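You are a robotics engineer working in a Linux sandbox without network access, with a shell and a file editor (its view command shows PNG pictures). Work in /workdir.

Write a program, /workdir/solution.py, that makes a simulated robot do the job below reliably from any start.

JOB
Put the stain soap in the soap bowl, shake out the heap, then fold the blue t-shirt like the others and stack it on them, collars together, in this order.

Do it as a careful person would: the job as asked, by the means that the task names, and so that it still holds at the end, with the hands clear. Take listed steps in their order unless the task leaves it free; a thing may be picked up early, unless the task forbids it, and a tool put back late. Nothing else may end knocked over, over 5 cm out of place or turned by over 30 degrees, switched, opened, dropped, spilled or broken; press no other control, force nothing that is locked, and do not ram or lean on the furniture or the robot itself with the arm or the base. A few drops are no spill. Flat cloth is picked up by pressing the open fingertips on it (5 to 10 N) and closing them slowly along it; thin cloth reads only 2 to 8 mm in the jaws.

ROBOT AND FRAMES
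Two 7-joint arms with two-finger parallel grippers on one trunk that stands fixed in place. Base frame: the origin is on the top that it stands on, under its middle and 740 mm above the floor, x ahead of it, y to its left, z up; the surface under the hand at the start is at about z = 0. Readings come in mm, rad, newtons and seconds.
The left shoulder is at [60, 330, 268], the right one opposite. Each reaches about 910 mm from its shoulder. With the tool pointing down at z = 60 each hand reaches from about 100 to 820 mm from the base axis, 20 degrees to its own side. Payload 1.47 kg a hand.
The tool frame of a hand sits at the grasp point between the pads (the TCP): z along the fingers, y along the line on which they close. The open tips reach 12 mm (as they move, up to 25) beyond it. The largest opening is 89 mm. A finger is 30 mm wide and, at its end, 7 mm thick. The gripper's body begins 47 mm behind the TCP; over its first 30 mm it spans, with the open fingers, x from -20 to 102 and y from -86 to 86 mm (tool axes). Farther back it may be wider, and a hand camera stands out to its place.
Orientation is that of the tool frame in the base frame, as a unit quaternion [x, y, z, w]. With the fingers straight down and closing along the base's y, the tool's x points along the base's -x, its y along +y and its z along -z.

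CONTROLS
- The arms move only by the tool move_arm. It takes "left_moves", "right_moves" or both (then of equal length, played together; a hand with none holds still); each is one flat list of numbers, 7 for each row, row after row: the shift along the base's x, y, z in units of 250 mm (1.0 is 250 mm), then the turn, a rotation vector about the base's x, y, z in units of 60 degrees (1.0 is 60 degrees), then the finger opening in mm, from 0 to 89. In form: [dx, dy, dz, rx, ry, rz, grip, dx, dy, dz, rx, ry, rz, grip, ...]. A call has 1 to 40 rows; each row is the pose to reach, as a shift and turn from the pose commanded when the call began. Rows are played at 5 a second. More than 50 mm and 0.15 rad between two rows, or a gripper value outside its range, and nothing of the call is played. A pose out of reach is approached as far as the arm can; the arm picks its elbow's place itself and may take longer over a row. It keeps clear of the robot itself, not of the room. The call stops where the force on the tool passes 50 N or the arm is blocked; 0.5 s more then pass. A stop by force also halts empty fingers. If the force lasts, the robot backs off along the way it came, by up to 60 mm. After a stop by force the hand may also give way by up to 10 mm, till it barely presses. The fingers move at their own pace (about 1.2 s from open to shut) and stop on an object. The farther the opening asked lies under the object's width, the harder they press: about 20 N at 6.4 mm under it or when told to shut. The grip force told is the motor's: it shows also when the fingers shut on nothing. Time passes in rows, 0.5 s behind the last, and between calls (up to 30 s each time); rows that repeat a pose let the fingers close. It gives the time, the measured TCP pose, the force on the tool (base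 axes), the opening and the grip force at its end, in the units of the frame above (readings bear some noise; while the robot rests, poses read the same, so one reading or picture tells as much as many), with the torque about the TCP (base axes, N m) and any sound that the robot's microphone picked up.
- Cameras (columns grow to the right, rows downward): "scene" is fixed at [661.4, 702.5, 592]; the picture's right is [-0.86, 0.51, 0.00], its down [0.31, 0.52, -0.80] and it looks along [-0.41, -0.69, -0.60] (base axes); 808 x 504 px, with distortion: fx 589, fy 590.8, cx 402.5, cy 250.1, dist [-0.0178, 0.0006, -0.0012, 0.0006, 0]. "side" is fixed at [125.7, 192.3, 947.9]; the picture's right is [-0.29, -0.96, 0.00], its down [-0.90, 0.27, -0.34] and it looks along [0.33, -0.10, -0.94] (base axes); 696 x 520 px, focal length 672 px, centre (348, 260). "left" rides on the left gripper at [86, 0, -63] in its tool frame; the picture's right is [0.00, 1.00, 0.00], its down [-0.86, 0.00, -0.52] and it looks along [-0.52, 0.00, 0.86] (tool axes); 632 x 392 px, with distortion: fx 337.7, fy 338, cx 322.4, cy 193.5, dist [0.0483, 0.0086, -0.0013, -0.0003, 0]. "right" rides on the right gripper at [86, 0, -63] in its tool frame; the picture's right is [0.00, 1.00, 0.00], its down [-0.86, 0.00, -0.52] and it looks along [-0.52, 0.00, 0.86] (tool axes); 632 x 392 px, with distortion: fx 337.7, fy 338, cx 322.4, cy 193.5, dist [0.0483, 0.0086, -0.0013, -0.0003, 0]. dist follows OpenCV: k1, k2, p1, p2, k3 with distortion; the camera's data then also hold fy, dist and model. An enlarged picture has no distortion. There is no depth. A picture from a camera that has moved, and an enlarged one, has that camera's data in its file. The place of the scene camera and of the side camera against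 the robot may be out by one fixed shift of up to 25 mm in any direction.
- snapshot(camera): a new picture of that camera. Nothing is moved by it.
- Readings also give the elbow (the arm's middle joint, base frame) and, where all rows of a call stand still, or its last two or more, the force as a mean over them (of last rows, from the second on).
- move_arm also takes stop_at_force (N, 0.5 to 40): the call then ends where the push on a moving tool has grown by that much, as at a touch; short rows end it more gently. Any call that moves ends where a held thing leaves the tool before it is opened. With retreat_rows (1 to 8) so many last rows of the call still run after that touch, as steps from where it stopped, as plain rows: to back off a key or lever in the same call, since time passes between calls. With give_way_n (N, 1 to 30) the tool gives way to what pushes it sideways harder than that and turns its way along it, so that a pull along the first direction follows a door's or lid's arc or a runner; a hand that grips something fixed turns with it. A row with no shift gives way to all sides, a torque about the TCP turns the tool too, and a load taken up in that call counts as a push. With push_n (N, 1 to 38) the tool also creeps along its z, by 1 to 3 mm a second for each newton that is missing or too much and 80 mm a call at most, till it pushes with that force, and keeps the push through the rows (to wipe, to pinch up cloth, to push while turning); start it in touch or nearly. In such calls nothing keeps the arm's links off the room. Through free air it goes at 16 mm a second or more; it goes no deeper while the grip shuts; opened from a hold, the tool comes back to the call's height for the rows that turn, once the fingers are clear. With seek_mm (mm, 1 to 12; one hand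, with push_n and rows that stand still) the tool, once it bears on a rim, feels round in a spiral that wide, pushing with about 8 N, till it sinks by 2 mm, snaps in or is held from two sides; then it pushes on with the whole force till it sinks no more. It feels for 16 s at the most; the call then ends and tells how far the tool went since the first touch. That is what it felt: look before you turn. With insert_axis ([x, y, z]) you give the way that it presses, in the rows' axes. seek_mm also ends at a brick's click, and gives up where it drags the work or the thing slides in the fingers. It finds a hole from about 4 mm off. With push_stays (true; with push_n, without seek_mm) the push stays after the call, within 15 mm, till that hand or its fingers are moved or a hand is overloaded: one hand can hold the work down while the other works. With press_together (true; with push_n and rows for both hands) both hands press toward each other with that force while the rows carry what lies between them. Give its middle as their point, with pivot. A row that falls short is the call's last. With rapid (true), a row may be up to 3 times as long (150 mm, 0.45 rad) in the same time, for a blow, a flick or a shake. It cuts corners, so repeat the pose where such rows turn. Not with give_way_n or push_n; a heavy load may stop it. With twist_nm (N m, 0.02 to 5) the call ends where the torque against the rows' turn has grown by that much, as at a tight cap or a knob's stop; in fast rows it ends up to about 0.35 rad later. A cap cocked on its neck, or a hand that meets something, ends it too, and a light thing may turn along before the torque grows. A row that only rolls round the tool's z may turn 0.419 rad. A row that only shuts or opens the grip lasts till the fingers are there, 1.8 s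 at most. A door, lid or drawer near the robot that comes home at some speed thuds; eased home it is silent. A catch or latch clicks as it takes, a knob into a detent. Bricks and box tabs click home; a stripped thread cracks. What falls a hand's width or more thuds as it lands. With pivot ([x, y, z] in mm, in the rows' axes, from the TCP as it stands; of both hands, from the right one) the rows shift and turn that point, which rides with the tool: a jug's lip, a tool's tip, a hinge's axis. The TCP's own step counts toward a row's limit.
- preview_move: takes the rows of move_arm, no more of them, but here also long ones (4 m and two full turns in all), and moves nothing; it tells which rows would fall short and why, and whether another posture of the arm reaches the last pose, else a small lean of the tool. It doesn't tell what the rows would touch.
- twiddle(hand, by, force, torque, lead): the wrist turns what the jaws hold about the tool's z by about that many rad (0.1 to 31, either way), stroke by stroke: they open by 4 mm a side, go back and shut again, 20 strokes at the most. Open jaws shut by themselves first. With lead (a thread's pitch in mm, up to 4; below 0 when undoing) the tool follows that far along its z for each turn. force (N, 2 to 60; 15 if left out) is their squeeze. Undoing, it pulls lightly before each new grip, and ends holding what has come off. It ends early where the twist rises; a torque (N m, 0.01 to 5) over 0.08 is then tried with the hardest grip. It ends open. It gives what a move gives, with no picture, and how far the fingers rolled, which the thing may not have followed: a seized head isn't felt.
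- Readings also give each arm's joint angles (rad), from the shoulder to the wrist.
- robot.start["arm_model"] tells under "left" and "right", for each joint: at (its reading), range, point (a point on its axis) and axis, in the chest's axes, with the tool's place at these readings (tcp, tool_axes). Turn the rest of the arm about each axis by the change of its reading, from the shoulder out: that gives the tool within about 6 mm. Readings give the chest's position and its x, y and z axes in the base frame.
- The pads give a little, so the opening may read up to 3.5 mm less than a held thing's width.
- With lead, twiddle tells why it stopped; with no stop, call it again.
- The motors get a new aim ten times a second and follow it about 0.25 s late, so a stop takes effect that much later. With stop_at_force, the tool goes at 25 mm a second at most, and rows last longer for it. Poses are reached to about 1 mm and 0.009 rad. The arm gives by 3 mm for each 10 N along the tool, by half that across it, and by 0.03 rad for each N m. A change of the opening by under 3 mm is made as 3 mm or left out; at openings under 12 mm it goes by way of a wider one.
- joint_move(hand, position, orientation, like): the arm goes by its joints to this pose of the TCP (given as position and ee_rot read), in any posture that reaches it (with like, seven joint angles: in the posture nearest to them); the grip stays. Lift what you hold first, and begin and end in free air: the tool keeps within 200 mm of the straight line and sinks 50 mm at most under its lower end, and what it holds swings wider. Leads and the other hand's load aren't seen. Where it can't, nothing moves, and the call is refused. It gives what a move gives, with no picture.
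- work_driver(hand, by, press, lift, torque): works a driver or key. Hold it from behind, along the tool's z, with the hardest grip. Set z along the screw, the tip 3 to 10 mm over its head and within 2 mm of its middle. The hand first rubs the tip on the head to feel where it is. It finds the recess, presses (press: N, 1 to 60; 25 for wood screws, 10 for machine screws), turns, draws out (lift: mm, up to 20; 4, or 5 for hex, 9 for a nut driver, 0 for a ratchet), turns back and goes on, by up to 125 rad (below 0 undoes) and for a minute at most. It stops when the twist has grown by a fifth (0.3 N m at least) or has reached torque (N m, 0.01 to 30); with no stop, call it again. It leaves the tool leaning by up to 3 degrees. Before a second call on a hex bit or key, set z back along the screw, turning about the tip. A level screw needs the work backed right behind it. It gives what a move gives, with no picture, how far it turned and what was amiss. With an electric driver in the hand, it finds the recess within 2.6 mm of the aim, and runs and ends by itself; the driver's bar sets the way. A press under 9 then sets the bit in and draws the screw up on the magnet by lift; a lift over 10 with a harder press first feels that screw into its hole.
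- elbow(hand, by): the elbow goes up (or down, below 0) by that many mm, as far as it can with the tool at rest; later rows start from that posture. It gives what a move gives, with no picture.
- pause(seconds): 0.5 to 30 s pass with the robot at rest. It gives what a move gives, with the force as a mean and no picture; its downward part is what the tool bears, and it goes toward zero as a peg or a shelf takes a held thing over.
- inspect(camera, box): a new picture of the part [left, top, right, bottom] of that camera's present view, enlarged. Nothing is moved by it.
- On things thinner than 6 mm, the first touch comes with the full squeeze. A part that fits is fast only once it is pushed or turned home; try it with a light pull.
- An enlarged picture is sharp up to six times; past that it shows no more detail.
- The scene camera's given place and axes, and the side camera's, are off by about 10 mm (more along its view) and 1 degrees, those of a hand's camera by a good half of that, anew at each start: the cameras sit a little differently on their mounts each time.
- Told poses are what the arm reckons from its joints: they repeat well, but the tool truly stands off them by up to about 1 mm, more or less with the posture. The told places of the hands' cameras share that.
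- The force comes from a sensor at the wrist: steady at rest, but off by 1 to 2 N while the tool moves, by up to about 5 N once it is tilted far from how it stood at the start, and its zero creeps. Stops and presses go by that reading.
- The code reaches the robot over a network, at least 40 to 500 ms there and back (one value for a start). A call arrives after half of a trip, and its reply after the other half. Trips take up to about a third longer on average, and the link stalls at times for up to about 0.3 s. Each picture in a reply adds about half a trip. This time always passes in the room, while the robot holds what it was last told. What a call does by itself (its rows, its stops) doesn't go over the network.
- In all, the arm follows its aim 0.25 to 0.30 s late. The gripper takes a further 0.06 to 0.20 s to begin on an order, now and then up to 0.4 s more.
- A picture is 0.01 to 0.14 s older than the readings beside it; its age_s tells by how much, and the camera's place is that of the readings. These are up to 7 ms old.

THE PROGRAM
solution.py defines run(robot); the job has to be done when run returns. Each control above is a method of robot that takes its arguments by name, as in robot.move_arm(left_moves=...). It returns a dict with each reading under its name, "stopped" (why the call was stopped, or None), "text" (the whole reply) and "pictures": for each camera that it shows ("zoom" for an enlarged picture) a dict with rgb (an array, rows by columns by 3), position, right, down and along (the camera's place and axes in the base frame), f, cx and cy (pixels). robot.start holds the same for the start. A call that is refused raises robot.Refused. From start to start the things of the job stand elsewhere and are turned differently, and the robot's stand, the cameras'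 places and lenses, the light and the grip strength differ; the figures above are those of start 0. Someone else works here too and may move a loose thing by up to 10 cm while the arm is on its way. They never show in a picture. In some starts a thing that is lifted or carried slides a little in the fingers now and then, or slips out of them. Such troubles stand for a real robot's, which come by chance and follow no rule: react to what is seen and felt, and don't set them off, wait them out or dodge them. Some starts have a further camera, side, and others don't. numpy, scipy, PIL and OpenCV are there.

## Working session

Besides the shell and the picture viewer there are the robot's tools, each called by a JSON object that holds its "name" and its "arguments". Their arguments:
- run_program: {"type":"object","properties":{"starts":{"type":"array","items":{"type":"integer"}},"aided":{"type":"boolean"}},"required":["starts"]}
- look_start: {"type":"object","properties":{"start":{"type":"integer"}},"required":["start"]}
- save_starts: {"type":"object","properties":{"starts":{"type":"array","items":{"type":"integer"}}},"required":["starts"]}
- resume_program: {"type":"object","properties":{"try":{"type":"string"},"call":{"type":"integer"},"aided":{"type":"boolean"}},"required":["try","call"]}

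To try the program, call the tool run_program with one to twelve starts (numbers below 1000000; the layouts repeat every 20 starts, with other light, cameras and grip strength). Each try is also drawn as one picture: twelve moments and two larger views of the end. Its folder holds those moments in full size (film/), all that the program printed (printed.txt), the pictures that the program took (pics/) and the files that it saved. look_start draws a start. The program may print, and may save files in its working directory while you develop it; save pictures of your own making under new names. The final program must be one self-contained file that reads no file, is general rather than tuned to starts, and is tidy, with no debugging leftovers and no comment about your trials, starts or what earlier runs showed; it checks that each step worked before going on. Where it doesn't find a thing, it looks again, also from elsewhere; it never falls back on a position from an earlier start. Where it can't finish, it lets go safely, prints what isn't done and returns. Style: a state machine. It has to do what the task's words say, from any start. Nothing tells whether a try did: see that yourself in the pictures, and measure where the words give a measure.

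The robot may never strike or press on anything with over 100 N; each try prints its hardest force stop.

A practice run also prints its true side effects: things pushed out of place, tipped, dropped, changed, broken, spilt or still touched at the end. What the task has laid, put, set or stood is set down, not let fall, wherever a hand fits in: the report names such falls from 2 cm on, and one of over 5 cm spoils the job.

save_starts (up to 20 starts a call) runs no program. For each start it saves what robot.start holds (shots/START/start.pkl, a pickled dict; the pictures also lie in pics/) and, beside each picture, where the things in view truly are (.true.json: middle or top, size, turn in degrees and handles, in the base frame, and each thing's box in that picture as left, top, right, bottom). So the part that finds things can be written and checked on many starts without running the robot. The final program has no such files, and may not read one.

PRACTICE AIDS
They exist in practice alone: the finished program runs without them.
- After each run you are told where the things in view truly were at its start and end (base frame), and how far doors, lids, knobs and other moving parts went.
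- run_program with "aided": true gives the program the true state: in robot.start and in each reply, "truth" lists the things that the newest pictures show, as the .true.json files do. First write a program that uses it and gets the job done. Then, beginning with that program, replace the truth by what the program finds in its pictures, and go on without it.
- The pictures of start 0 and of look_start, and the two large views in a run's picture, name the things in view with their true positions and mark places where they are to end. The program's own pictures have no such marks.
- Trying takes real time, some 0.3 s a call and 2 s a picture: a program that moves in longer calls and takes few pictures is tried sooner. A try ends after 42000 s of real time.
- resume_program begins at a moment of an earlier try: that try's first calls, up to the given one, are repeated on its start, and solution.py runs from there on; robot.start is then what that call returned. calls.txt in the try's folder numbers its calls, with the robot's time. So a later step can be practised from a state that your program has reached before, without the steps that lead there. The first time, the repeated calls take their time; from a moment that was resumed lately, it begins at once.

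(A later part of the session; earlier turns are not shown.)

{"name": "run_program", "arguments": {"starts": [520,521,522,523,524,526,527,529,531,532,535,537], "aided": false}}

```text
start 520: the program ran to its end; ended at 657 s after 251 calls; force stops 0; side effects: none; picture: runs/026_start520/film.png
truly, at the start (base frame, mm): stain soap middle [476.0, -74.0, 13.0], turned 106.0 degrees; bowl top [259.0, 418.0, 5.0], turned 177.0 degrees; blue painting t-shirt middle [502.0, 127.0, 35.0], its own corners (two of the hem, then the upper outer ends) [[578.0, 155.0, 2.0], [516.0, 108.0, 1.0], [447.0, 211.0, 1.0], [587.0, 85.0, 3.0]], the middle of its top edge [397.0, 137.0, 2.0], 17% lying open; soap bowl middle [259.0, 418.0, 18.0], turned 177.0 degrees; folded red t-shirt middle [483.0, -268.0, 31.0], turned 79.0 degrees; folded yellow t-shirt middle [477.0, -255.0, 10.0], turned 78.0 degrees
truly, at the end (base frame, mm): stain soap middle [264.0, 424.0, 18.0], turned 61.0 degrees; bowl top [259.0, 418.0, 5.0], turned 177.0 degrees; blue painting t-shirt middle [489.0, -263.0, 55.0], its own corners (two of the hem, then the upper outer ends) [[363.0, -264.0, 40.0], [369.0, -204.0, 58.0], [554.0, -224.0, 51.0], [510.0, -333.0, 50.0]], the middle of its top edge [378.0, -235.0, 58.0], 25% lying open; soap bowl middle [259.0, 418.0, 18.0], turned 177.0 degrees; folded red t-shirt middle [483.0, -268.0, 31.0], turned 79.0 degrees; folded yellow t-shirt middle [477.0, -255.0, 10.0], turned 78.0 degrees

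start 521: the program ran to its end; ended at 1709 s after 638 calls; force stops 0; side effects: none; picture: runs/026_start521/film.png
truly, at the start (base frame, mm): stain soap middle [472.0, 70.0, 13.0], turned -159.0 degrees; bowl top [180.0, 511.0, 5.0], turned 169.0 degrees; blue painting t-shirt middle [523.0, 277.0, 35.0], its own corners (two of the hem, then the upper outer ends) [[601.0, 297.0, 2.0], [534.0, 257.0, 1.0], [478.0, 367.0, 1.0], [602.0, 226.0, 3.0]], the middle of its top edge [419.0, 300.0, 2.0], 17% lying open; folded red t-shirt middle [523.0, -167.0, 31.0], turned 88.0 degrees; soap bowl middle [180.0, 511.0, 18.0], turned 169.0 degrees; folded yellow t-shirt middle [517.0, -161.0, 10.0], turned 87.0 degrees; small canvas middle [380.0, 870.0, 129.0], turned -3.0 degrees
truly, at the end (base frame, mm): stain soap middle [180.0, 510.0, 18.0], turned 67.0 degrees; bowl top [180.0, 511.0, 5.0], turned 169.0 degrees; blue painting t-shirt middle [540.0, -172.0, 54.0], its own corners (two of the hem, then the upper outer ends) [[418.0, -202.0, 44.0], [425.0, -138.0, 53.0], [558.0, -96.0, 55.0], [590.0, -212.0, 55.0]], the middle of its top edge [418.0, -177.0, 53.0], 27% lying open; soap bowl middle [180.0, 511.0, 18.0], turned 169.0 degrees
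Trouble in shake_out: the cloth has slipped out of the jaws
Trouble in stack: too little cloth in the jaws
Trouble in stack: too little cloth in the jaws
Trouble in stack: too little cloth in the jaws

start 522: the program ran to its end; ended at 459 s after 165 calls; force stops 0; side effects: none; picture: runs/026_start522/film.png
truly, at the start (base frame, mm): stain soap middle [559.0, 149.0, 13.0], turned -105.0 degrees; bowl top [119.0, -149.0, 5.0], turned -53.0 degrees; blue painting t-shirt middle [422.0, 212.0, 35.0], its own corners (two of the hem, then the upper outer ends) [[412.0, 292.0, 2.0], [443.0, 221.0, 1.0], [327.0, 179.0, 1.0], [483.0, 284.0, 3.0]], the middle of its top edge [386.0, 112.0, 2.0], 17% lying open; folded red t-shirt middle [803.0, 226.0, 31.0], turned 178.0 degrees; folded yellow t-shirt middle [797.0, 220.0, 10.0], turned 177.0 degrees
truly, at the end (base frame, mm): stain soap middle [127.0, -144.0, 18.0], turned 30.0 degrees; bowl top [119.0, -149.0, 5.0], turned -53.0 degrees; blue painting t-shirt middle [803.0, 226.0, 55.0], its own corners (two of the hem, then the upper outer ends) [[822.0, 95.0, 55.0], [769.0, 105.0, 52.0], [784.0, 230.0, 60.0], [839.0, 249.0, 57.0]], the middle of its top edge [779.0, 123.0, 69.0], 24% lying open

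start 523: the program ran to its end; ended at 368 s after 147 calls; force stops 0; side effects: none; picture: runs/026_start523/film.png
truly, at the start (base frame, mm): stain soap middle [445.0, -253.0, 13.0], turned -134.0 degrees; bowl top [241.0, 172.0, 5.0], turned 150.0 degrees; blue painting t-shirt middle [516.0, -133.0, 35.0], its own corners (two of the hem, then the upper outer ends) [[597.0, -136.0, 2.0], [521.0, -155.0, 1.0], [499.0, -34.0, 1.0], [578.0, -205.0, 3.0]], the middle of its top edge [423.0, -81.0, 2.0], 17% lying open; soap bowl middle [241.0, 172.0, 18.0], turned 150.0 degrees
truly, at the end (base frame, mm): stain soap middle [245.0, 175.0, 18.0], turned -132.0 degrees; bowl top [241.0, 172.0, 5.0], turned 150.0 degrees; blue painting t-shirt middle [523.0, -508.0, 54.0], its own corners (two of the hem, then the upper outer ends) [[414.0, -555.0, 62.0], [404.0, -506.0, 49.0], [532.0, -514.0, 56.0], [575.0, -531.0, 51.0]], the middle of its top edge [404.0, -509.0, 56.0], 26% lying open; small canvas middle [380.0, 570.0, 129.0], turned -3.0 degrees; folded red t-shirt middle [520.0, -513.0, 31.0], turned 97.0 degrees

start 524: the program ran to its end; ended at 206 s after 95 calls; force stops 0; side effects: none; picture: runs/026_start524/film.png
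truly, at the start (base frame, mm): stain soap middle [448.0, -125.0, 13.0], turned -19.0 degrees; bowl top [211.0, 319.0, 5.0], turned 155.0 degrees; blue painting t-shirt middle [582.0, 86.0, 35.0], its own corners (two of the hem, then the upper outer ends) [[662.0, 79.0, 2.0], [586.0, 63.0, 1.0], [569.0, 185.0, 1.0], [640.0, 11.0, 3.0]], the middle of its top edge [491.0, 141.0, 2.0], 17% lying open; folded red t-shirt middle [478.0, -323.0, 31.0], turned 72.0 degrees; folded yellow t-shirt middle [474.0, -315.0, 10.0], turned 71.0 degrees; soap bowl middle [211.0, 319.0, 18.0], turned 155.0 degrees
truly, at the end (base frame, mm): stain soap middle [381.0, -66.0, 13.0], turned -20.0 degrees; bowl top [211.0, 319.0, 5.0], turned 155.0 degrees; blue painting t-shirt middle [582.0, 86.0, 35.0], its own corners (two of the hem, then the upper outer ends) [[662.0, 79.0, 2.0], [586.0, 63.0, 1.0], [569.0, 185.0, 1.0], [640.0, 11.0, 3.0]], the middle of its top edge [491.0, 141.0, 2.0], 17% lying open; small canvas middle [380.0, 670.0, 129.0], turned -3.0 degrees; folded red t-shirt middle [478.0, -323.0, 31.0], turned 72.0 degrees; soap bowl middle [211.0, 319.0, 18.0], turned 155.0 degrees; folded yellow t-shirt middle [474.0, -315.0, 10.0], turned 71.0 degrees
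Not done: the soap is not in its bowl
Not done: the blue shirt is not neatly on the pile

start 526: the program ran to its end; ended at 342 s after 146 calls; force stops 0; side effects: none; picture: runs/026_start526/film.png
truly, at the start (base frame, mm): stain soap middle [440.0, -188.0, 13.0], turned 51.0 degrees; bowl top [228.0, 275.0, 5.0], turned 160.0 degrees; blue painting t-shirt middle [574.0, 91.0, 35.0], its own corners (two of the hem, then the upper outer ends) [[655.0, 96.0, 2.0], [582.0, 69.0, 1.0], [546.0, 187.0, 1.0], [643.0, 25.0, 3.0]], the middle of its top edge [476.0, 131.0, 2.0], 17% lying open; soap bowl middle [228.0, 275.0, 18.0], turned 160.0 degrees; folded red t-shirt middle [479.0, -396.0, 31.0], turned 79.0 degrees; folded yellow t-shirt middle [474.0, -383.0, 10.0], turned 78.0 degrees
truly, at the end (base frame, mm): stain soap middle [233.0, 276.0, 18.0], turned 6.0 degrees; bowl top [228.0, 275.0, 5.0], turned 160.0 degrees; blue painting t-shirt middle [487.0, -403.0, 53.0], its own corners (two of the hem, then the upper outer ends) [[368.0, -400.0, 44.0], [374.0, -342.0, 51.0], [502.0, -417.0, 46.0], [522.0, -505.0, 55.0]], the middle of its top edge [371.0, -377.0, 53.0], 27% lying open; small canvas middle [380.0, 670.0, 129.0], turned -3.0 degrees; folded red t-shirt middle [479.0, -396.0, 31.0], turned 79.0 degrees; soap bowl middle [228.0, 275.0, 18.0], turned 160.0 degrees; folded yellow t-shirt middle [474.0, -383.0, 10.0], turned 78.0 degrees

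start 527: the program ran to its end; ended at 364 s after 148 calls; force stops 0; side effects: none; picture: runs/026_start527/film.png
truly, at the start (base frame, mm): stain soap middle [443.0, -216.0, 13.0], turned 117.0 degrees; bowl top [218.0, 321.0, 5.0], turned -169.0 degrees; blue painting t-shirt middle [453.0, -10.0, 35.0], its own corners (two of the hem, then the upper outer ends) [[531.0, -29.0, 2.0], [453.0, -33.0, 1.0], [454.0, 90.0, 1.0], [499.0, -92.0, 3.0]], the middle of its top edge [371.0, 59.0, 2.0], 17% lying open; soap bowl middle [218.0, 321.0, 18.0], turned -169.0 degrees; folded red t-shirt middle [429.0, -473.0, 31.0], turned 111.0 degrees; folded yellow t-shirt middle [420.0, -474.0, 10.0], turned 109.0 degrees; small canvas middle [330.0, 620.0, 129.0], turned -3.0 degrees
truly, at the end (base frame, mm): stain soap middle [218.0, 322.0, 18.0], turned 27.0 degrees; bowl top [218.0, 321.0, 5.0], turned -169.0 degrees; blue painting t-shirt middle [436.0, -464.0, 54.0], its own corners (two of the hem, then the upper outer ends) [[327.0, -514.0, 59.0], [308.0, -474.0, 46.0], [422.0, -478.0, 47.0], [495.0, -505.0, 50.0]], the middle of its top edge [323.0, -492.0, 56.0], 27% lying open; small canvas middle [330.0, 620.0, 129.0], turned -3.0 degrees; folded red t-shirt middle [429.0, -473.0, 31.0], turned 111.0 degrees; soap bowl middle [218.0, 321.0, 18.0], turned -169.0 degrees; folded yellow t-shirt middle [420.0, -474.0, 10.0], turned 109.0 degrees

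start 529: the program ran to its end; ended at 1433 s after 574 calls; force stops 0; side effects: none; picture: runs/026_start529/film.png
truly, at the start (base frame, mm): stain soap middle [472.0, -263.0, 13.0], turned 5.0 degrees; bowl top [210.0, 205.0, 5.0], turned -166.0 degrees; blue painting t-shirt middle [544.0, -21.0, 35.0], its own corners (two of the hem, then the upper outer ends) [[623.0, -37.0, 2.0], [545.0, -44.0, 1.0], [542.0, 79.0, 1.0], [593.0, -102.0, 3.0]], the middle of its top edge [460.0, 45.0, 2.0], 17% lying open; folded red t-shirt middle [479.0, -444.0, 31.0], turned 72.0 degrees; folded yellow t-shirt middle [474.0, -437.0, 10.0], turned 71.0 degrees; soap bowl middle [210.0, 205.0, 18.0], turned -166.0 degrees; small canvas middle [380.0, 570.0, 129.0], turned -3.0 degrees
truly, at the end (base frame, mm): stain soap middle [213.0, 203.0, 18.0], turned -40.0 degrees; bowl top [210.0, 205.0, 5.0], turned -166.0 degrees; blue painting t-shirt middle [494.0, -440.0, 54.0], its own corners (two of the hem, then the upper outer ends) [[354.0, -441.0, 41.0], [392.0, -383.0, 50.0], [541.0, -428.0, 49.0], [494.0, -461.0, 49.0]], the middle of its top edge [380.0, -412.0, 48.0], 26% lying open; small canvas middle [380.0, 570.0, 129.0], turned -3.0 degrees; folded red t-shirt middle [479.0, -444.0, 31.0], turned 72.0 degrees; folded yellow t-shirt middle [474.0, -437.0, 10.0], turned 71.0 degrees; soap bowl middle [210.0, 205.0, 18.0], turned -166.0 degrees
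Trouble in stack: too little cloth in the jaws

start 531: the program ran to its end; ended at 387 s after 150 calls; force stops 0; side effects: none; picture: runs/026_start531/film.png
truly, at the start (base frame, mm): stain soap middle [499.0, -306.0, 13.0], turned -162.0 degrees; bowl top [263.0, 270.0, 5.0], turned -171.0 degrees; blue painting t-shirt middle [486.0, -85.0, 35.0], its own corners (two of the hem, then the upper outer ends) [[561.0, -114.0, 2.0], [483.0, -108.0, 1.0], [500.0, 14.0, 1.0], [521.0, -173.0, 3.0]], the middle of its top edge [414.0, -7.0, 2.0], 18% lying open; soap bowl middle [263.0, 270.0, 18.0], turned -171.0 degrees
truly, at the end (base frame, mm): stain soap middle [267.0, 270.0, 18.0], turned 153.0 degrees; bowl top [263.0, 270.0, 5.0], turned -171.0 degrees; blue painting t-shirt middle [515.0, -497.0, 54.0], its own corners (two of the hem, then the upper outer ends) [[394.0, -533.0, 60.0], [389.0, -497.0, 58.0], [518.0, -497.0, 46.0], [565.0, -499.0, 49.0]], the middle of its top edge [404.0, -531.0, 67.0], 26% lying open; small canvas middle [380.0, 570.0, 129.0], turned -3.0 degrees; soap bowl middle [263.0, 270.0, 18.0], turned -171.0 degrees; folded red t-shirt middle [513.0, -505.0, 31.0], turned 102.0 degrees; folded yellow t-shirt middle [503.0, -508.0, 10.0], turned 101.0 degrees

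start 532: the program ran to its end; ended at 442 s after 166 calls; force stops 0; side effects: none; picture: runs/026_start532/film.png
truly, at the start (base frame, mm): stain soap middle [586.0, 172.0, 13.0], turned -96.0 degrees; bowl top [125.0, -153.0, 5.0], turned -119.0 degrees; blue painting t-shirt middle [410.0, 200.0, 35.0], its own corners (two of the hem, then the upper outer ends) [[419.0, 280.0, 2.0], [433.0, 202.0, 1.0], [310.0, 190.0, 1.0], [486.0, 255.0, 3.0]], the middle of its top edge [351.0, 111.0, 2.0], 17% lying open; soap bowl middle [125.0, -153.0, 18.0], turned -119.0 degrees
truly, at the end (base frame, mm): stain soap middle [128.0, -152.0, 18.0], turned -6.0 degrees; bowl top [125.0, -153.0, 5.0], turned -119.0 degrees; blue painting t-shirt middle [830.0, 196.0, 55.0], its own corners (two of the hem, then the upper outer ends) [[889.0, 81.0, 63.0], [820.0, 63.0, 61.0], [738.0, 216.0, 53.0], [868.0, 272.0, 53.0]], the middle of its top edge [836.0, 89.0, 63.0], 25% lying open

start 535: the program ran to its end; ended at 991 s after 374 calls; force stops 0; side effects: none; picture: runs/026_start535/film.png
truly, at the start (base frame, mm): stain soap middle [501.0, -285.0, 13.0], turned -142.0 degrees; bowl top [159.0, 183.0, 5.0], turned 176.0 degrees; blue painting t-shirt middle [523.0, -45.0, 35.0], its own corners (two of the hem, then the upper outer ends) [[602.0, -30.0, 2.0], [533.0, -66.0, 1.0], [483.0, 46.0, 1.0], [599.0, -101.0, 3.0]], the middle of its top edge [421.0, -17.0, 2.0], 17% lying open; folded red t-shirt middle [509.0, -480.0, 31.0], turned 106.0 degrees; folded yellow t-shirt middle [500.0, -484.0, 10.0], turned 104.0 degrees; soap bowl middle [159.0, 183.0, 18.0], turned 176.0 degrees
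truly, at the end (base frame, mm): stain soap middle [162.0, 183.0, 18.0], turned 127.0 degrees; bowl top [159.0, 183.0, 5.0], turned 176.0 degrees; blue painting t-shirt middle [507.0, -470.0, 54.0], its own corners (two of the hem, then the upper outer ends) [[399.0, -560.0, 59.0], [386.0, -450.0, 57.0], [501.0, -404.0, 50.0], [575.0, -502.0, 50.0]], the middle of its top edge [400.0, -512.0, 58.0], 26% lying open; small canvas middle [380.0, 570.0, 129.0], turned -3.0 degrees; folded red t-shirt middle [509.0, -480.0, 31.0], turned 106.0 degrees; folded yellow t-shirt middle [500.0, -484.0, 10.0], turned 104.0 degrees

start 537: the program ran to its end; ended at 388 s after 150 calls; force stops 0; side effects: none; picture: runs/026_start537/film.png
truly, at the start (base frame, mm): stain soap middle [486.0, -161.0, 13.0], turned -64.0 degrees; bowl top [224.0, 367.0, 5.0], turned 163.0 degrees; blue painting t-shirt middle [485.0, 17.0, 35.0], its own corners (two of the hem, then the upper outer ends) [[561.0, -9.0, 2.0], [483.0, -6.0, 1.0], [497.0, 117.0, 1.0], [522.0, -70.0, 3.0]], the middle of its top edge [411.0, 94.0, 2.0], 17% lying open; soap bowl middle [224.0, 367.0, 18.0], turned 163.0 degrees; folded red t-shirt middle [511.0, -370.0, 31.0], turned 75.0 degrees; folded yellow t-shirt middle [505.0, -359.0, 10.0], turned 74.0 degrees
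truly, at the end (base frame, mm): stain soap middle [232.0, 370.0, 18.0], turned -153.0 degrees; bowl top [224.0, 367.0, 5.0], turned 163.0 degrees; blue painting t-shirt middle [519.0, -363.0, 54.0], its own corners (two of the hem, then the upper outer ends) [[394.0, -348.0, 53.0], [406.0, -327.0, 49.0], [559.0, -356.0, 47.0], [531.0, -384.0, 48.0]], the middle of its top edge [405.0, -344.0, 57.0], 27% lying open; small canvas middle [380.0, 670.0, 129.0], turned -3.0 degrees; soap bowl middle [224.0, 367.0, 18.0], turned 163.0 degrees; folded red t-shirt middle [511.0, -370.0, 31.0], turned 75.0 degrees; folded yellow t-shirt middle [505.0, -359.0, 10.0], turned 74.0 degrees
```

```bash
cd /workdir; mkdir -p keep; for s in 524 521 529 535 520; do cp -r runs/026_start$s keep/; done; cut -c1-60 runs/026_start524/calls.txt | awk '{printf "%s:%s:%s  ", $1,$2,$4} END{print ""}'; ls runs/026_start524/pics | grep png | tr '\n' ' '; sed -n '/^def sightings/,/^def find_pile/p' src/b_sight.py
```

```text
1:0.2:snapshot  2:0.5:snapshot  3:4.2:joint_move  4:8.1:joint_move  5:9.7:joint_move  6:9.9:snapshot  7:12.5:joint_move  8:12.7:snapshot  9:16.7:joint_move  10:16.9:snapshot  11:18.9:joint_move  12:19.1:snapshot  13:21.2:joint_move  14:23.4:joint_move  15:23.6:snapshot  16:26.2:joint_move  17:26.4:snapshot  18:30.4:joint_move  19:30.6:snapshot  20:32.6:joint_move  21:32.8:snapshot  22:34.9:joint_move  23:39.0:move_arm  24:41.4:joint_move  25:41.6:snapshot  26:43.5:move_arm  27:43.7:snapshot  28:44.9:move_arm  29:46.3:move_arm  30:51.8:joint_move  31:52.0:snapshot  32:53.7:move_arm  33:59.2:joint_move  34:59.5:snapshot  35:60.9:move_arm  36:62.3:move_arm  37:68.2:joint_move  38:68.3:snapshot  39:70.0:move_arm  40:75.5:joint_move  41:75.7:snapshot  42:77.3:move_arm  43:78.7:move_arm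  44:84.1:joint_move  45:84.3:snapshot  46:86.0:move_arm  47:91.9:joint_move  48:92.1:snapshot  49:93.6:move_arm  50:95.0:move_arm  51:101.4:joint_move  52:101.6:snapshot  53:103.3:move_arm  54:108.8:joint_move  55:109.0:snapshot  56:110.4:move_arm  57:112.0:move_arm  58:118.2:joint_move  59:118.4:snapshot  60:120.0:move_arm  61:126.1:joint_move  62:126.3:snapshot  63:127.8:move_arm  64:129.2:move_arm  65:136.3:joint_move  66:136.5:snapshot  67:138.2:move_arm  68:143.6:joint_move  69:143.8:snapshot  70:145.3:move_arm  71:146.7:move_arm  72:152.5:joint_move  73:152.7:snapshot  74:154.3:move_arm  75:160.0:joint_move  76:160.2:snapshot  77:161.7:move_arm  78:163.1:move_arm  79:168.3:joint_move  80:168.5:snapshot  81:170.2:move_arm  82:175.7:joint_move  83:175.9:snapshot  84:177.4:move_arm  85:178.8:move_arm  86:184.6:joint_move  87:184.8:snapshot  88:186.5:move_arm  89:192.0:joint_move  90:192.2:snapshot  91:193.6:move_arm  92:195.0:move_arm  93:200.8:joint_move  94:201.0:snapshot  95:206.1:joint_move  
000_left.png 000_right.png 000_scene.png 000_side.png 001_left.png 002_right.png 007_left.png 009_left.png 012_left.png 014_left.png 018_right.png 020_right.png 023_right.png 025_right.png 030_left.png 032_left.png 038_left.png 042_left.png 047_left.png 051_left.png 056_left.png 060_left.png 065_left.png 069_left.png 074_left.png 078_left.png 083_left.png 087_left.png 092_left.png 095_left.png 100_left.png 104_left.png 108_left.png 112_left.png 117_left.png def sightings(views, patch, z, colour, least, table):
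    """Blobs of a colour on the table that a view shows whole, each with how steeply it is seen."""
    for view in views:
        colours = view.colours(patch, z)
        hidden = patch.morph(~colours['seen'], cv2.MORPH_DILATE, 6)
        for blob in patch.blobs(patch.morph(colours[colour], cv2.MORPH_OPEN, 4), least):
            centre = patch.xy[blob].mean(0)
            if table.outside(centre) < -20 and not (blob & hidden).any():
                yield blob, colours, norm(centre - view.position[:2]) / view.position[2] + view.position[2] / 2000


def find_bowl(views, patch, table):
    """The centre of the round white rim, or None."""
    found = []
    for blob, _, slant in sightings(views, patch, BOWL_HEIGHT, 'white', 4000, table):
        centre, radius = cv2.minEnclosingCircle(patch.outline(blob).astype(np.float32))
        if abs(radius - BOWL_RADIUS) < 7 and patch.area(patch.hull(blob)) > .88 * np.pi * radius ** 2:
            found.append((slant, centre))
    return np.array(min(found)[1]) if found else None


def find_soap(views, patch, table):
    found = []
    for blob, _, slant in sightings(views, patch, SOAP[2] / 2, 'yellow', 900, table):
        box = Box.around(patch.outline(blob))
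        if .6 * SOAP[0] < box.length < 1.5 * SOAP[0] and .8 * SOAP[2] < box.width < 1.6 * SOAP[1]:
            found.append((slant, box))
    return min(found, key=lambda f: f[0])[1] if found else None


def square_up(patch, mask, angle):
    """The rectangle along the middle parts of a roughly rectangular mask's four sides."""
    outline, centre = patch.outline(mask), patch.xy[mask].mean(0)
    for _ in range(3):
        axes = np.array([unit(angle), unit(angle + 90)])
        local, half = (outline - centre) @ axes.T, 2 * abs((patch.xy[mask] - centre) @ axes.T).mean(0)
        sides, tilts = {}, []
        for k, sign in itertools.product((0, 1), (1, -1)):
            side = local[(sign * local[:, k] > 0) & (abs(local[:, 1 - k]) < .75 * half[1 - k])]
            if len(side) < 10:
                raise Trouble('the cloth has no four sides')
            sides[k, sign] = np.median(side[:, k]) + sign * patch.step / 2
            tilts.append((2 * k - 1) * np.degrees(np.arctan(np.polyfit(side[:, 1 - k], side[:, k], 1)[0])))
        centre = centre + np.array([sides[k, 1] + sides[k, -1] for k in (0, 1)]) / 2 @ axes
        angle += np.mean(tilts)
    return Box(centre, angle, *(sides[k, 1] - sides[k, -1] for k in (0, 1)))


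def find_pile(views, patch, table):
```

View /workdir/runs/026_start524/film.png

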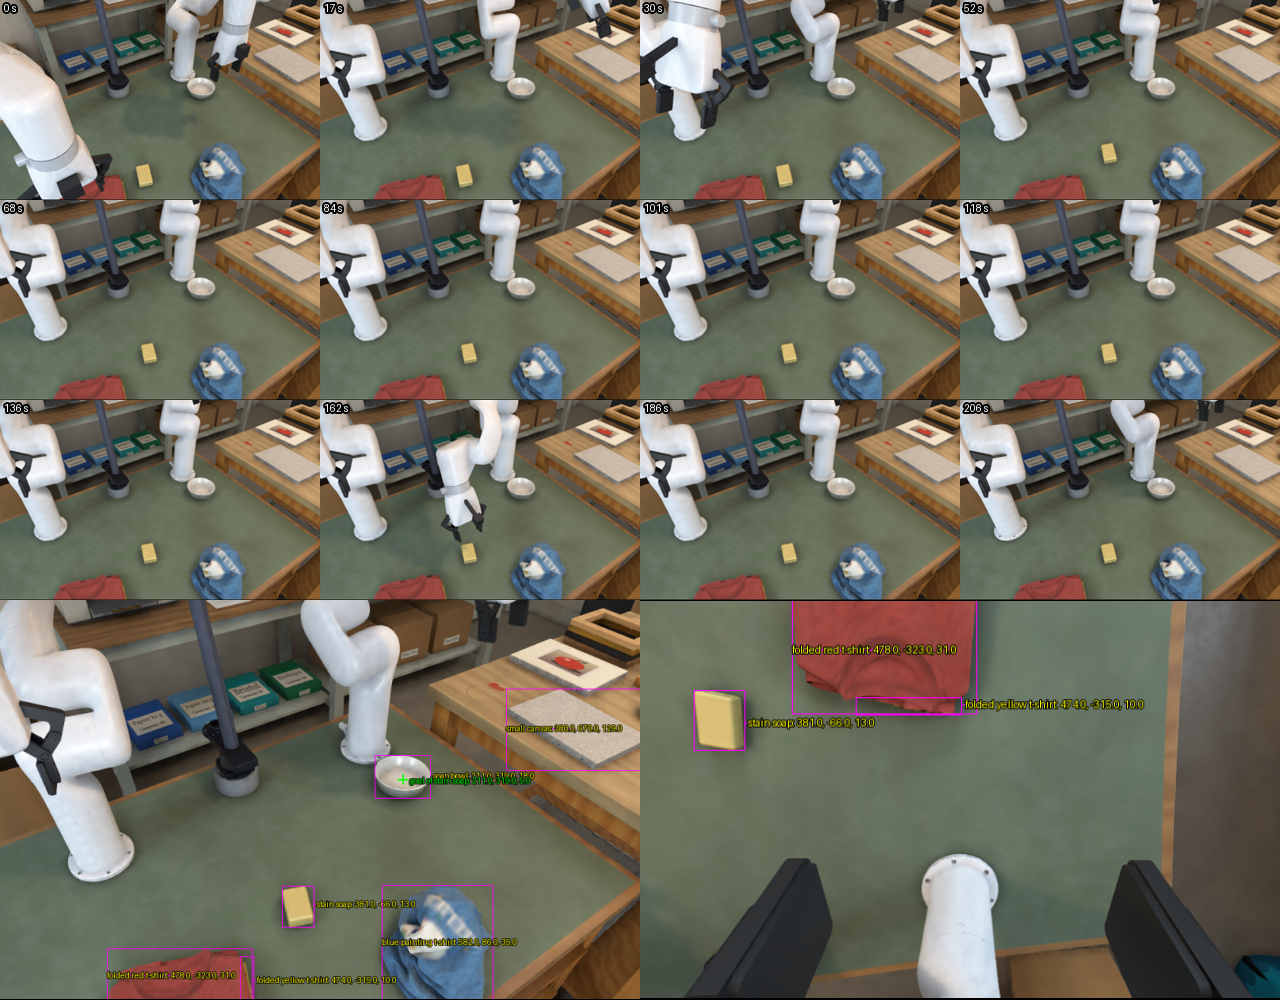

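```bash
cd /workdir; md5sum solution.py; ls; ls runs | tail -15; cat src/e_job.py | head -260
```

```text
a93fd11368c8658880ab7a82287259d8  solution.py
__pycache__
dev
keep
old
pics
runs
shots
solution.py
src
src_011
src_013
src_015
src_017
src_018
src_019
src_020
src_021
src_022
src_024
src_026
start0
tools
view
024_start514
024_start516
024_start519
026_start520
026_start521
026_start522
026_start523
026_start524
026_start526
026_start527
026_start529
026_start531
026_start532
026_start535
026_start537


# Half outlines, from the hands' end on, of the room needed by the flat shirt and by the shirt laid down by its sleeves.
FLAT = [(-30, 160), (0, 178), (250, 178), (280, 212), (365, 268), (450, 170), (490, 60)]
SHAKEN = [(-45, 225), (100, 215), (370, 185)]
HALF_WIDTH = 91.0                                   # of the shirt with its sides folded in
HEM_SPAN = 314.0                                    # between the hands that hold the hem taut
SPREAD = 50000                                      # the least area of a shirt that is no longer a heap
UNREADABLE = (ValueError, IndexError, cv2.error)    # what a picture with nothing to measure in it raises


class Job:
    """The state machine. A state either looks and decides, or acts; it returns the next state, or None at the end."""
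    MAX_STEPS, MAX_LIFTS, MAX_FOLDINGS = 280, 50, 4

    def __init__(self, robot):
        self.rig = Rig(robot)
        self.eyes, self.hands = Eyes(self.rig), Hands(self.rig)
        self.soap = self.bowl = self.pile = self.cloth = self.shirt_at = None
        self.spot = self.rough_spot = None          # where the shirt is to be folded, and where shaken out
        self.frame = self.shape = None              # the hem's place and heading; the box of the folded shirt
        self.soap_done = self.hem_used = self.stacked = False
        self.count = collections.Counter()

    def run(self):
        state = self.survey
        after_trouble = {self.shake_out: self.size_up, self.turn_round: self.size_up, self.lay_flat: self.size_up,
                         self.fetch: self.size_up, self.fold_side: self.check_sides, self.fold_half: self.check_sides,
                         self.stack: self.check_packet, self.pat: self.check_stack}
        for _ in range(self.MAX_STEPS):
            try:
                state = state()
            except (Trouble, *UNREADABLE) as trouble:
                print('Trouble in %s: %s' % (state.__name__, trouble))
                self.let_go()
                again = state in (self.size_up, self.check_sides, self.check_packet, self.check_stack) and self.attempt(state, 2)
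                state = state if again else after_trouble.get(state, self.survey)
            if state is None:
                break
        self.let_go()
        for done, what in ((self.soap_done, 'the soap is not in its bowl'), (self.stacked, 'the blue shirt is not neatly on the pile')):
            if not done:
                print('Not done:', what)

    def attempt(self, name, limit):
        self.count[name] += 1
        return self.count[name] <= limit

    def let_go(self):
        """Sets down whatever the hands hold, a shirt that hangs from one hand on the free table, and takes them clear."""
        rig = self.rig
        holding = [h for h in HANDS if rig.grip[h] < 14 and rig.opening(h) > rig.grip[h] + .8]
        upright = lambda hand: tool(heading(rig.pose[hand][1].apply([1, 0, 0])))

        def bring_back():
            if len(holding) == 1 and self.rough_spot and rig.pose[holding[0]][0][2] > 110:
                (hand,), self.shirt_at = holding, self.rough_spot.point(200, 0)
                rig.rest([OTHER[hand]])
                rig.move({hand: [(at(self.rough_spot.point(260, 0), rig.pose[hand][0][2]), rig.pose[hand][1]),
                                 (at(self.rough_spot.point(100, 0), 100), upright(hand))]})

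        def lower():
            if holding and max(rig.pose[h][0][2] for h in holding) > 110:
                rig.move({h: [(at(rig.pose[h][0], 110), upright(h))] for h in holding})
            if holding and min(rig.pose[h][0][2] for h in holding) > 25:
                rig.move({h: [touching(rig.pose[h][0], 6, rig.pose[h][1])] for h in holding}, stop_at_force=4)

        def open_up():
            for hand in holding:
                rig.set_grip([hand], min(rig.opening(hand) + 16, 89))

        def rise():
            low = [h for h in HANDS if rig.pose[h][0][2] < 110]
            if low:
                rig.shift(low, np.array([0, 0, 120.0]))

        for step in (bring_back, lower, open_up, rise, rig.rest):
            try:
                step()
            except Trouble as trouble:
                print('Trouble in letting go:', trouble)

    def survey(self):
        """Finds all the things from a round of views."""
        if not self.attempt('survey', 5):
            return None
        views, table = self.eyes.look_round(25 * (self.count['survey'] - 1)), self.eyes.table
        patch = Patch(table.centre, (table.length / 2, table.width / 2), 2.5, table.angle)
        blue = patch.blobs(sum(view.colours(patch, 20)['blue'].astype(int) for view in views) > 1, 8000)
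        self.pile = find_pile(views, patch, table) or self.pile
        if not self.soap_done:
            self.bowl, self.soap = find_bowl(views, patch, table), find_soap(views, patch, table)
        if self.bowl is None or not self.soap or not self.pile or not blue:
            return self.survey
        self.shirt_at = patch.xy[blue[0]].mean(0)
        self.soap_done = norm(self.soap.centre - self.bowl) < 35 or self.soap_done
        return self.choose_spots if self.soap_done else self.put_soap

    def plan_soap(self):
        soap, bowl, heap = self.soap, self.bowl, self.shirt_at
        across = unit(heading(bowl - soap.centre) + 90)
        vias = [(soap.centre + bowl) / 2 + k * across for k in (0, 80, -80, 160, -160)]
        via = min(vias, key=lambda p: max(220 - norm(p - heap), 0) + max(230 - p[0], 0) + max(self.eyes.table.outside(p) + 120, 0))
        passing = np.r_[np.linspace(soap.centre, via, 6)[1:], np.linspace(via, bowl, 6)]
        z = 110 if norm(passing - heap).min() > 170 else 185

        def options(hand, _):
            found = []
            for flip, (lean, cost), turn in itertools.product((0, 180), LEANS, (0, 45, -45, 90, -90, 135, -135)):
                first, middle, last = (tool(soap.angle + flip + k * turn, lean) for k in (0, .5, 1))
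                grasp, inside = touching(soap.centre, 4, first), touching(bowl, 9, last)
                found.append(Option([backed(grasp, 185), grasp, (at(soap.centre, z), first), (at(via, z), middle),
                                     backed(inside, 155), inside], cost + abs(turn) / 90))
            return found

        return self.rig.assign([soap], options)

    def put_soap(self):
        if not self.attempt('soap', 10):
            return None
        rig, plan = self.rig, self.plan_soap()
        (hand, option), = plan.options.items()
        _, (_, turn), lift, via, _, (_, last) = option.path
        rig.approach(plan, 72)
        for close in (False, True):
            seen = find_soap([self.eyes.shoot(hand)], Patch(self.soap.centre, 180, 1.5), self.eyes.table)
            if not seen or norm(seen.centre - self.soap.centre) > 12 or abs(wrap(seen.angle - self.soap.angle, 180)) > 14:
                rig.move({hand: [lift]})
                return self.check_soap
            if not close:
                self.soap = seen
                rig.move({hand: [backed(touching(seen.centre, 4, turn), 46)]}, step=40)
        grasp = touching(self.soap.centre, 4, turn)
        rig.move({hand: [grasp]}, stop_at_force=8)
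        if rig.pose[hand][0][2] < grasp[0][2] + 10:
            rig.set_grip([hand], 10)
        try:
            if 18 < rig.opening(hand) < 55:
                rig.move({hand: [lift, via]})
                self.lower_soap(hand, last)
        except Trouble as trouble:
            print('Trouble in carrying the soap:', trouble)
        self.let_go()
        return self.check_soap

    def lower_soap(self, hand, turn):
        """Finds the bowl under the hand and sets the soap down in it; after an early touch it looks once more."""
        rig = self.rig
        for last_try in (False, True):
            rig.move({hand: [backed(touching(self.bowl, 9, turn), 155)]})
            bowl = find_bowl([self.eyes.shoot(hand)], Patch(self.bowl, 200, 2.0), self.eyes.table)
            self.bowl = self.bowl if bowl is None else bowl
            inside = touching(self.bowl, 9, turn)
            rig.move({hand: [backed(inside, 40)]})
            rig.move({hand: [inside]}, stop_at_force=4)
            if last_try or rig.pose[hand][0][2] < inside[0][2] + 20:
                rig.set_grip([hand], min(rig.opening(hand) + 13, 89))
                return rig.move({hand: [backed(inside, 130)]})

    def check_soap(self):
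        for place in (self.bowl, self.soap.centre):
            view, patch = self.eyes.above(place, 520), Patch(place, 400, 2.0)
            bowl, soap = find_bowl([view], patch, self.eyes.table), find_soap([view], patch, self.eyes.table)
            self.bowl = self.bowl if bowl is None else bowl
            if soap:
                self.soap, self.soap_done = soap, norm(soap.centre - self.bowl) < 35
                return self.choose_spots if self.soap_done else self.put_soap
        return self.survey

    def look(self, z=4.0, height=690.0):
        """Looks at the shirt from above, again from another place if it isn't seen whole; notes where the bowl is now."""
        angle = self.frame.angle if self.frame else 0.0
        for turn in (0, 45, -45):
            view = self.eyes.above(self.shirt_at, height, angle + turn)
            self.cloth = Cloth(view, self.eyes.table, z)
            off, self.shirt_at = norm(self.cloth.centre - self.shirt_at), self.cloth.centre
            if self.cloth.whole and off < 150:
                break
            height = 690.0
        bowl = find_bowl([view], Patch(self.bowl, 220, 2.0), self.eyes.table)
        self.bowl = self.bowl if bowl is None else bowl
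        return self.cloth

    def hazard(self, points):
        """The price of cloth at these points: off the table, or near the bowl, the pile or the robot's feet."""
        over = lambda x: np.maximum(x, 0).max(-1) ** 2 / 40
        return (over(self.eyes.table.outside(points) + 5) + 2 * over(BOWL_RADIUS + 40 - norm(points - self.bowl))
                + over(25 - self.pile.outside(points)) + over(130 - norm(points))
                + sum(over(160 - norm(points - arm.base)) for arm in self.rig.arms.values()))

    def flap_jobs(self, frame, side, hem, sleeve, half=(HALF_WIDTH, HALF_WIDTH)):
        """The pinches that take the hem's corner and the sleeve over a line along the body."""
        out, jobs = side * frame.axes[1], []
        for point, beside, style, line in ((hem, -frame.axes[0], FLAP_HEM, half[0]), (sleeve, None, FLAP_SLEEVE, half[1])):
            pinch = self.hands.clear_of(style.pinch(point, out, beside))
            jobs.append((pinch, pinch[0] - (2 * ((pinch[0] - frame.centre) @ out - line) - style.loss) * out, style))
        return jobs

    @staticmethod
    def half_jobs(frame, length, shoulders, shift=0.0):
        """The pinches that take both shoulders over to the hem, and by `shift` to the left."""
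        jobs = []
        for side, shoulder in zip((1, -1), shoulders):
            pinch = HALF.pinch(shoulder, frame.axes[0], side * frame.axes[1])
            along, across = frame.local(pinch[0])
            jobs.append((pinch, frame.point(length - along + HALF.loss, across + shift), HALF))
        return jobs

    def plan_hem_lay(self, body, turn_over, spot, cloth=None):
        """Takes the hem's corners, with the hands swapped if the shirt is to be turned over."""
        pinches = []
        for side in (1, -1):
            corner = body.point(0, side * body.width / 2)
            if cloth:
                missing = (cloth.corner(body, 0, side * body.width / 2) - corner) @ body.axes.T * [1, -side]
                corner = corner + np.clip(missing - 2, 0, 20) * [1, -side] @ body.axes
            pinches.append(self.hands.clear_of(HEM_LAY.pinch(corner, -body.axes[0], side * body.axes[1])))
        span = min(norm(pinches[0][0] - pinches[1][0]), HEM_SPAN)
        return self.hands.plan_lay(pinches[::-1] if turn_over else pinches, spot, HEM_LAY, span)

    def best_place(self, half, angles, rehearse):
        """Where to lay the shirt: clear of everything, at an angle of low price, and with the steps from there in reach."""
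        half = np.array(half, float)
        corners = np.r_[half, half[::-1] * [1, -1], half[:1]]
        outline = np.concatenate([np.linspace(a, b, 5) for a, b in zip(corners, corners[1:])])
        outline = np.r_[outline, outline[::2] * [1, .6], outline[::2] * [1, .2]]
        places = np.stack(np.meshgrid(np.arange(150, 620, 10.0), np.arange(-340, 340, 10.0)), -1).reshape(-1, 2)
        found = []
        for angle, price in angles.items():
            points = places[:, None] + outline @ [unit(angle), unit(angle + 90)]
            cost = self.hazard(points) + price + (norm(points.mean(1) - [420, 0]) / 90) ** 2
            for _ in range(3):
                best = cost.argmin()
                found.append((cost[best], Box(places[best], angle, 0, HEM)))
                cost[norm(places - places[best]) < 45] = np.inf
        place, least = None, np.inf
        for cost, candidate in sorted(found, key=lambda f: f[0])[:24]:
            if cost + 10 < least:
                cost += rehearse(candidate, least - cost)
                place, least = (candidate, cost) if cost < least or not place else (place, least)
        return place

    def rehearse_folding(self, spot, budget):
        """What it would cost to lay and fold the shirt with its hem at the spot, as far as the budget goes."""
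        hands, cost = self.hands, 0.0
        plans = [lambda: hands.plan_packet_pinch(spot, self.pile)]
        plans += [lambda: hands.plan_fold(self.half_jobs(spot, 480, [spot.point(455, side * HALF_WIDTH) for side in (1, -1)]))]
        plans += [lambda side=side: hands.plan_fold(self.flap_jobs(spot, side, spot.point(0, side * 176), spot.point(365, side * 255)))
                  for side in (1, -1)]
        plans += [lambda: self.plan_hem_lay(Box(spot.point(330, 0), spot.angle + 180, 0, HEM), True, spot)]
        for plan in plans:
            cost += plan().cost if cost < budget else 0
        return cost

    def rehearse_hem_lay(self, place, length, face_up):
        """What it would cost to lay the shirt by its hem, once that length of it has been laid at the place by the other end."""
        return self.plan_hem_lay(Box(place.point(length, 0), place.angle + 180, 0, HEM), face_up, self.spot).cost

    def rehearse_shaking(self, place, _):
        pinches = [(place.point(200, side * 100), place.angle) for side in (1, -1)]
```

```bash
cd /workdir; python dev/cends.py 26
```

```text
520 pile [482, -266, -11, 228, 205] stack 232x194 at [-1, 3] turn 0.4 corner off 9 out 8 beyond pile 2 fill 0.971 print across -2 0 troubles
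521 pile [522, -166, -3, 228, 204] stack 230x217 at [11, -3] turn -0.2 corner off 12 out 10 beyond pile 11 fill 0.948 print across -11 4 troubles
522 pile [802, 226, 88, 227, 204] stack 234x186 at [-5, -1] turn -4.0 corner off 18 out 7 beyond pile 8 fill 0.967 print across 7 0 troubles
523 pile [519, -511, 6, 227, 204] stack 231x213 at [-2, 1] turn 2.1 corner off 9 out 12 beyond pile 9 fill 0.959 print across 12 0 troubles
526 pile [479, -394, -11, 227, 205] stack 231x211 at [2, -3] turn -1.8 corner off 9 out 6 beyond pile 3 fill 0.969 print across -10 0 troubles
527 pile [427, -471, 20, 227, 206] stack 230x220 at [3, 2] turn 1.4 corner off 12 out 4 beyond pile 7 fill 0.952 print across 7 0 troubles
529 pile [479, -442, -18, 228, 206] stack 227x210 at [8, 9] turn 1.9 corner off 15 out 14 beyond pile 11 fill 0.952 print across -7 1 troubles
531 pile [512, -502, 12, 228, 206] stack 236x208 at [-7, 7] turn 3.1 corner off 16 out 5 beyond pile 11 fill 0.950 print across -4 0 troubles
532 pile [835, 186, 99, 227, 205] stack 231x195 at [3, 0] turn 1.3 corner off 8 out 10 beyond pile 2 fill 0.965 print across 3 0 troubles
535 pile [509, -478, 15, 228, 206] stack 231x202 at [-5, 8] turn 0.6 corner off 10 out 12 beyond pile 10 fill 0.972 print across -0 0 troubles
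537 pile [509, -366, -16, 228, 205] stack 234x217 at [-1, 4] turn 1.7 corner off 13 out 7 beyond pile 9 fill 0.951 print across 2 0 troubles
```

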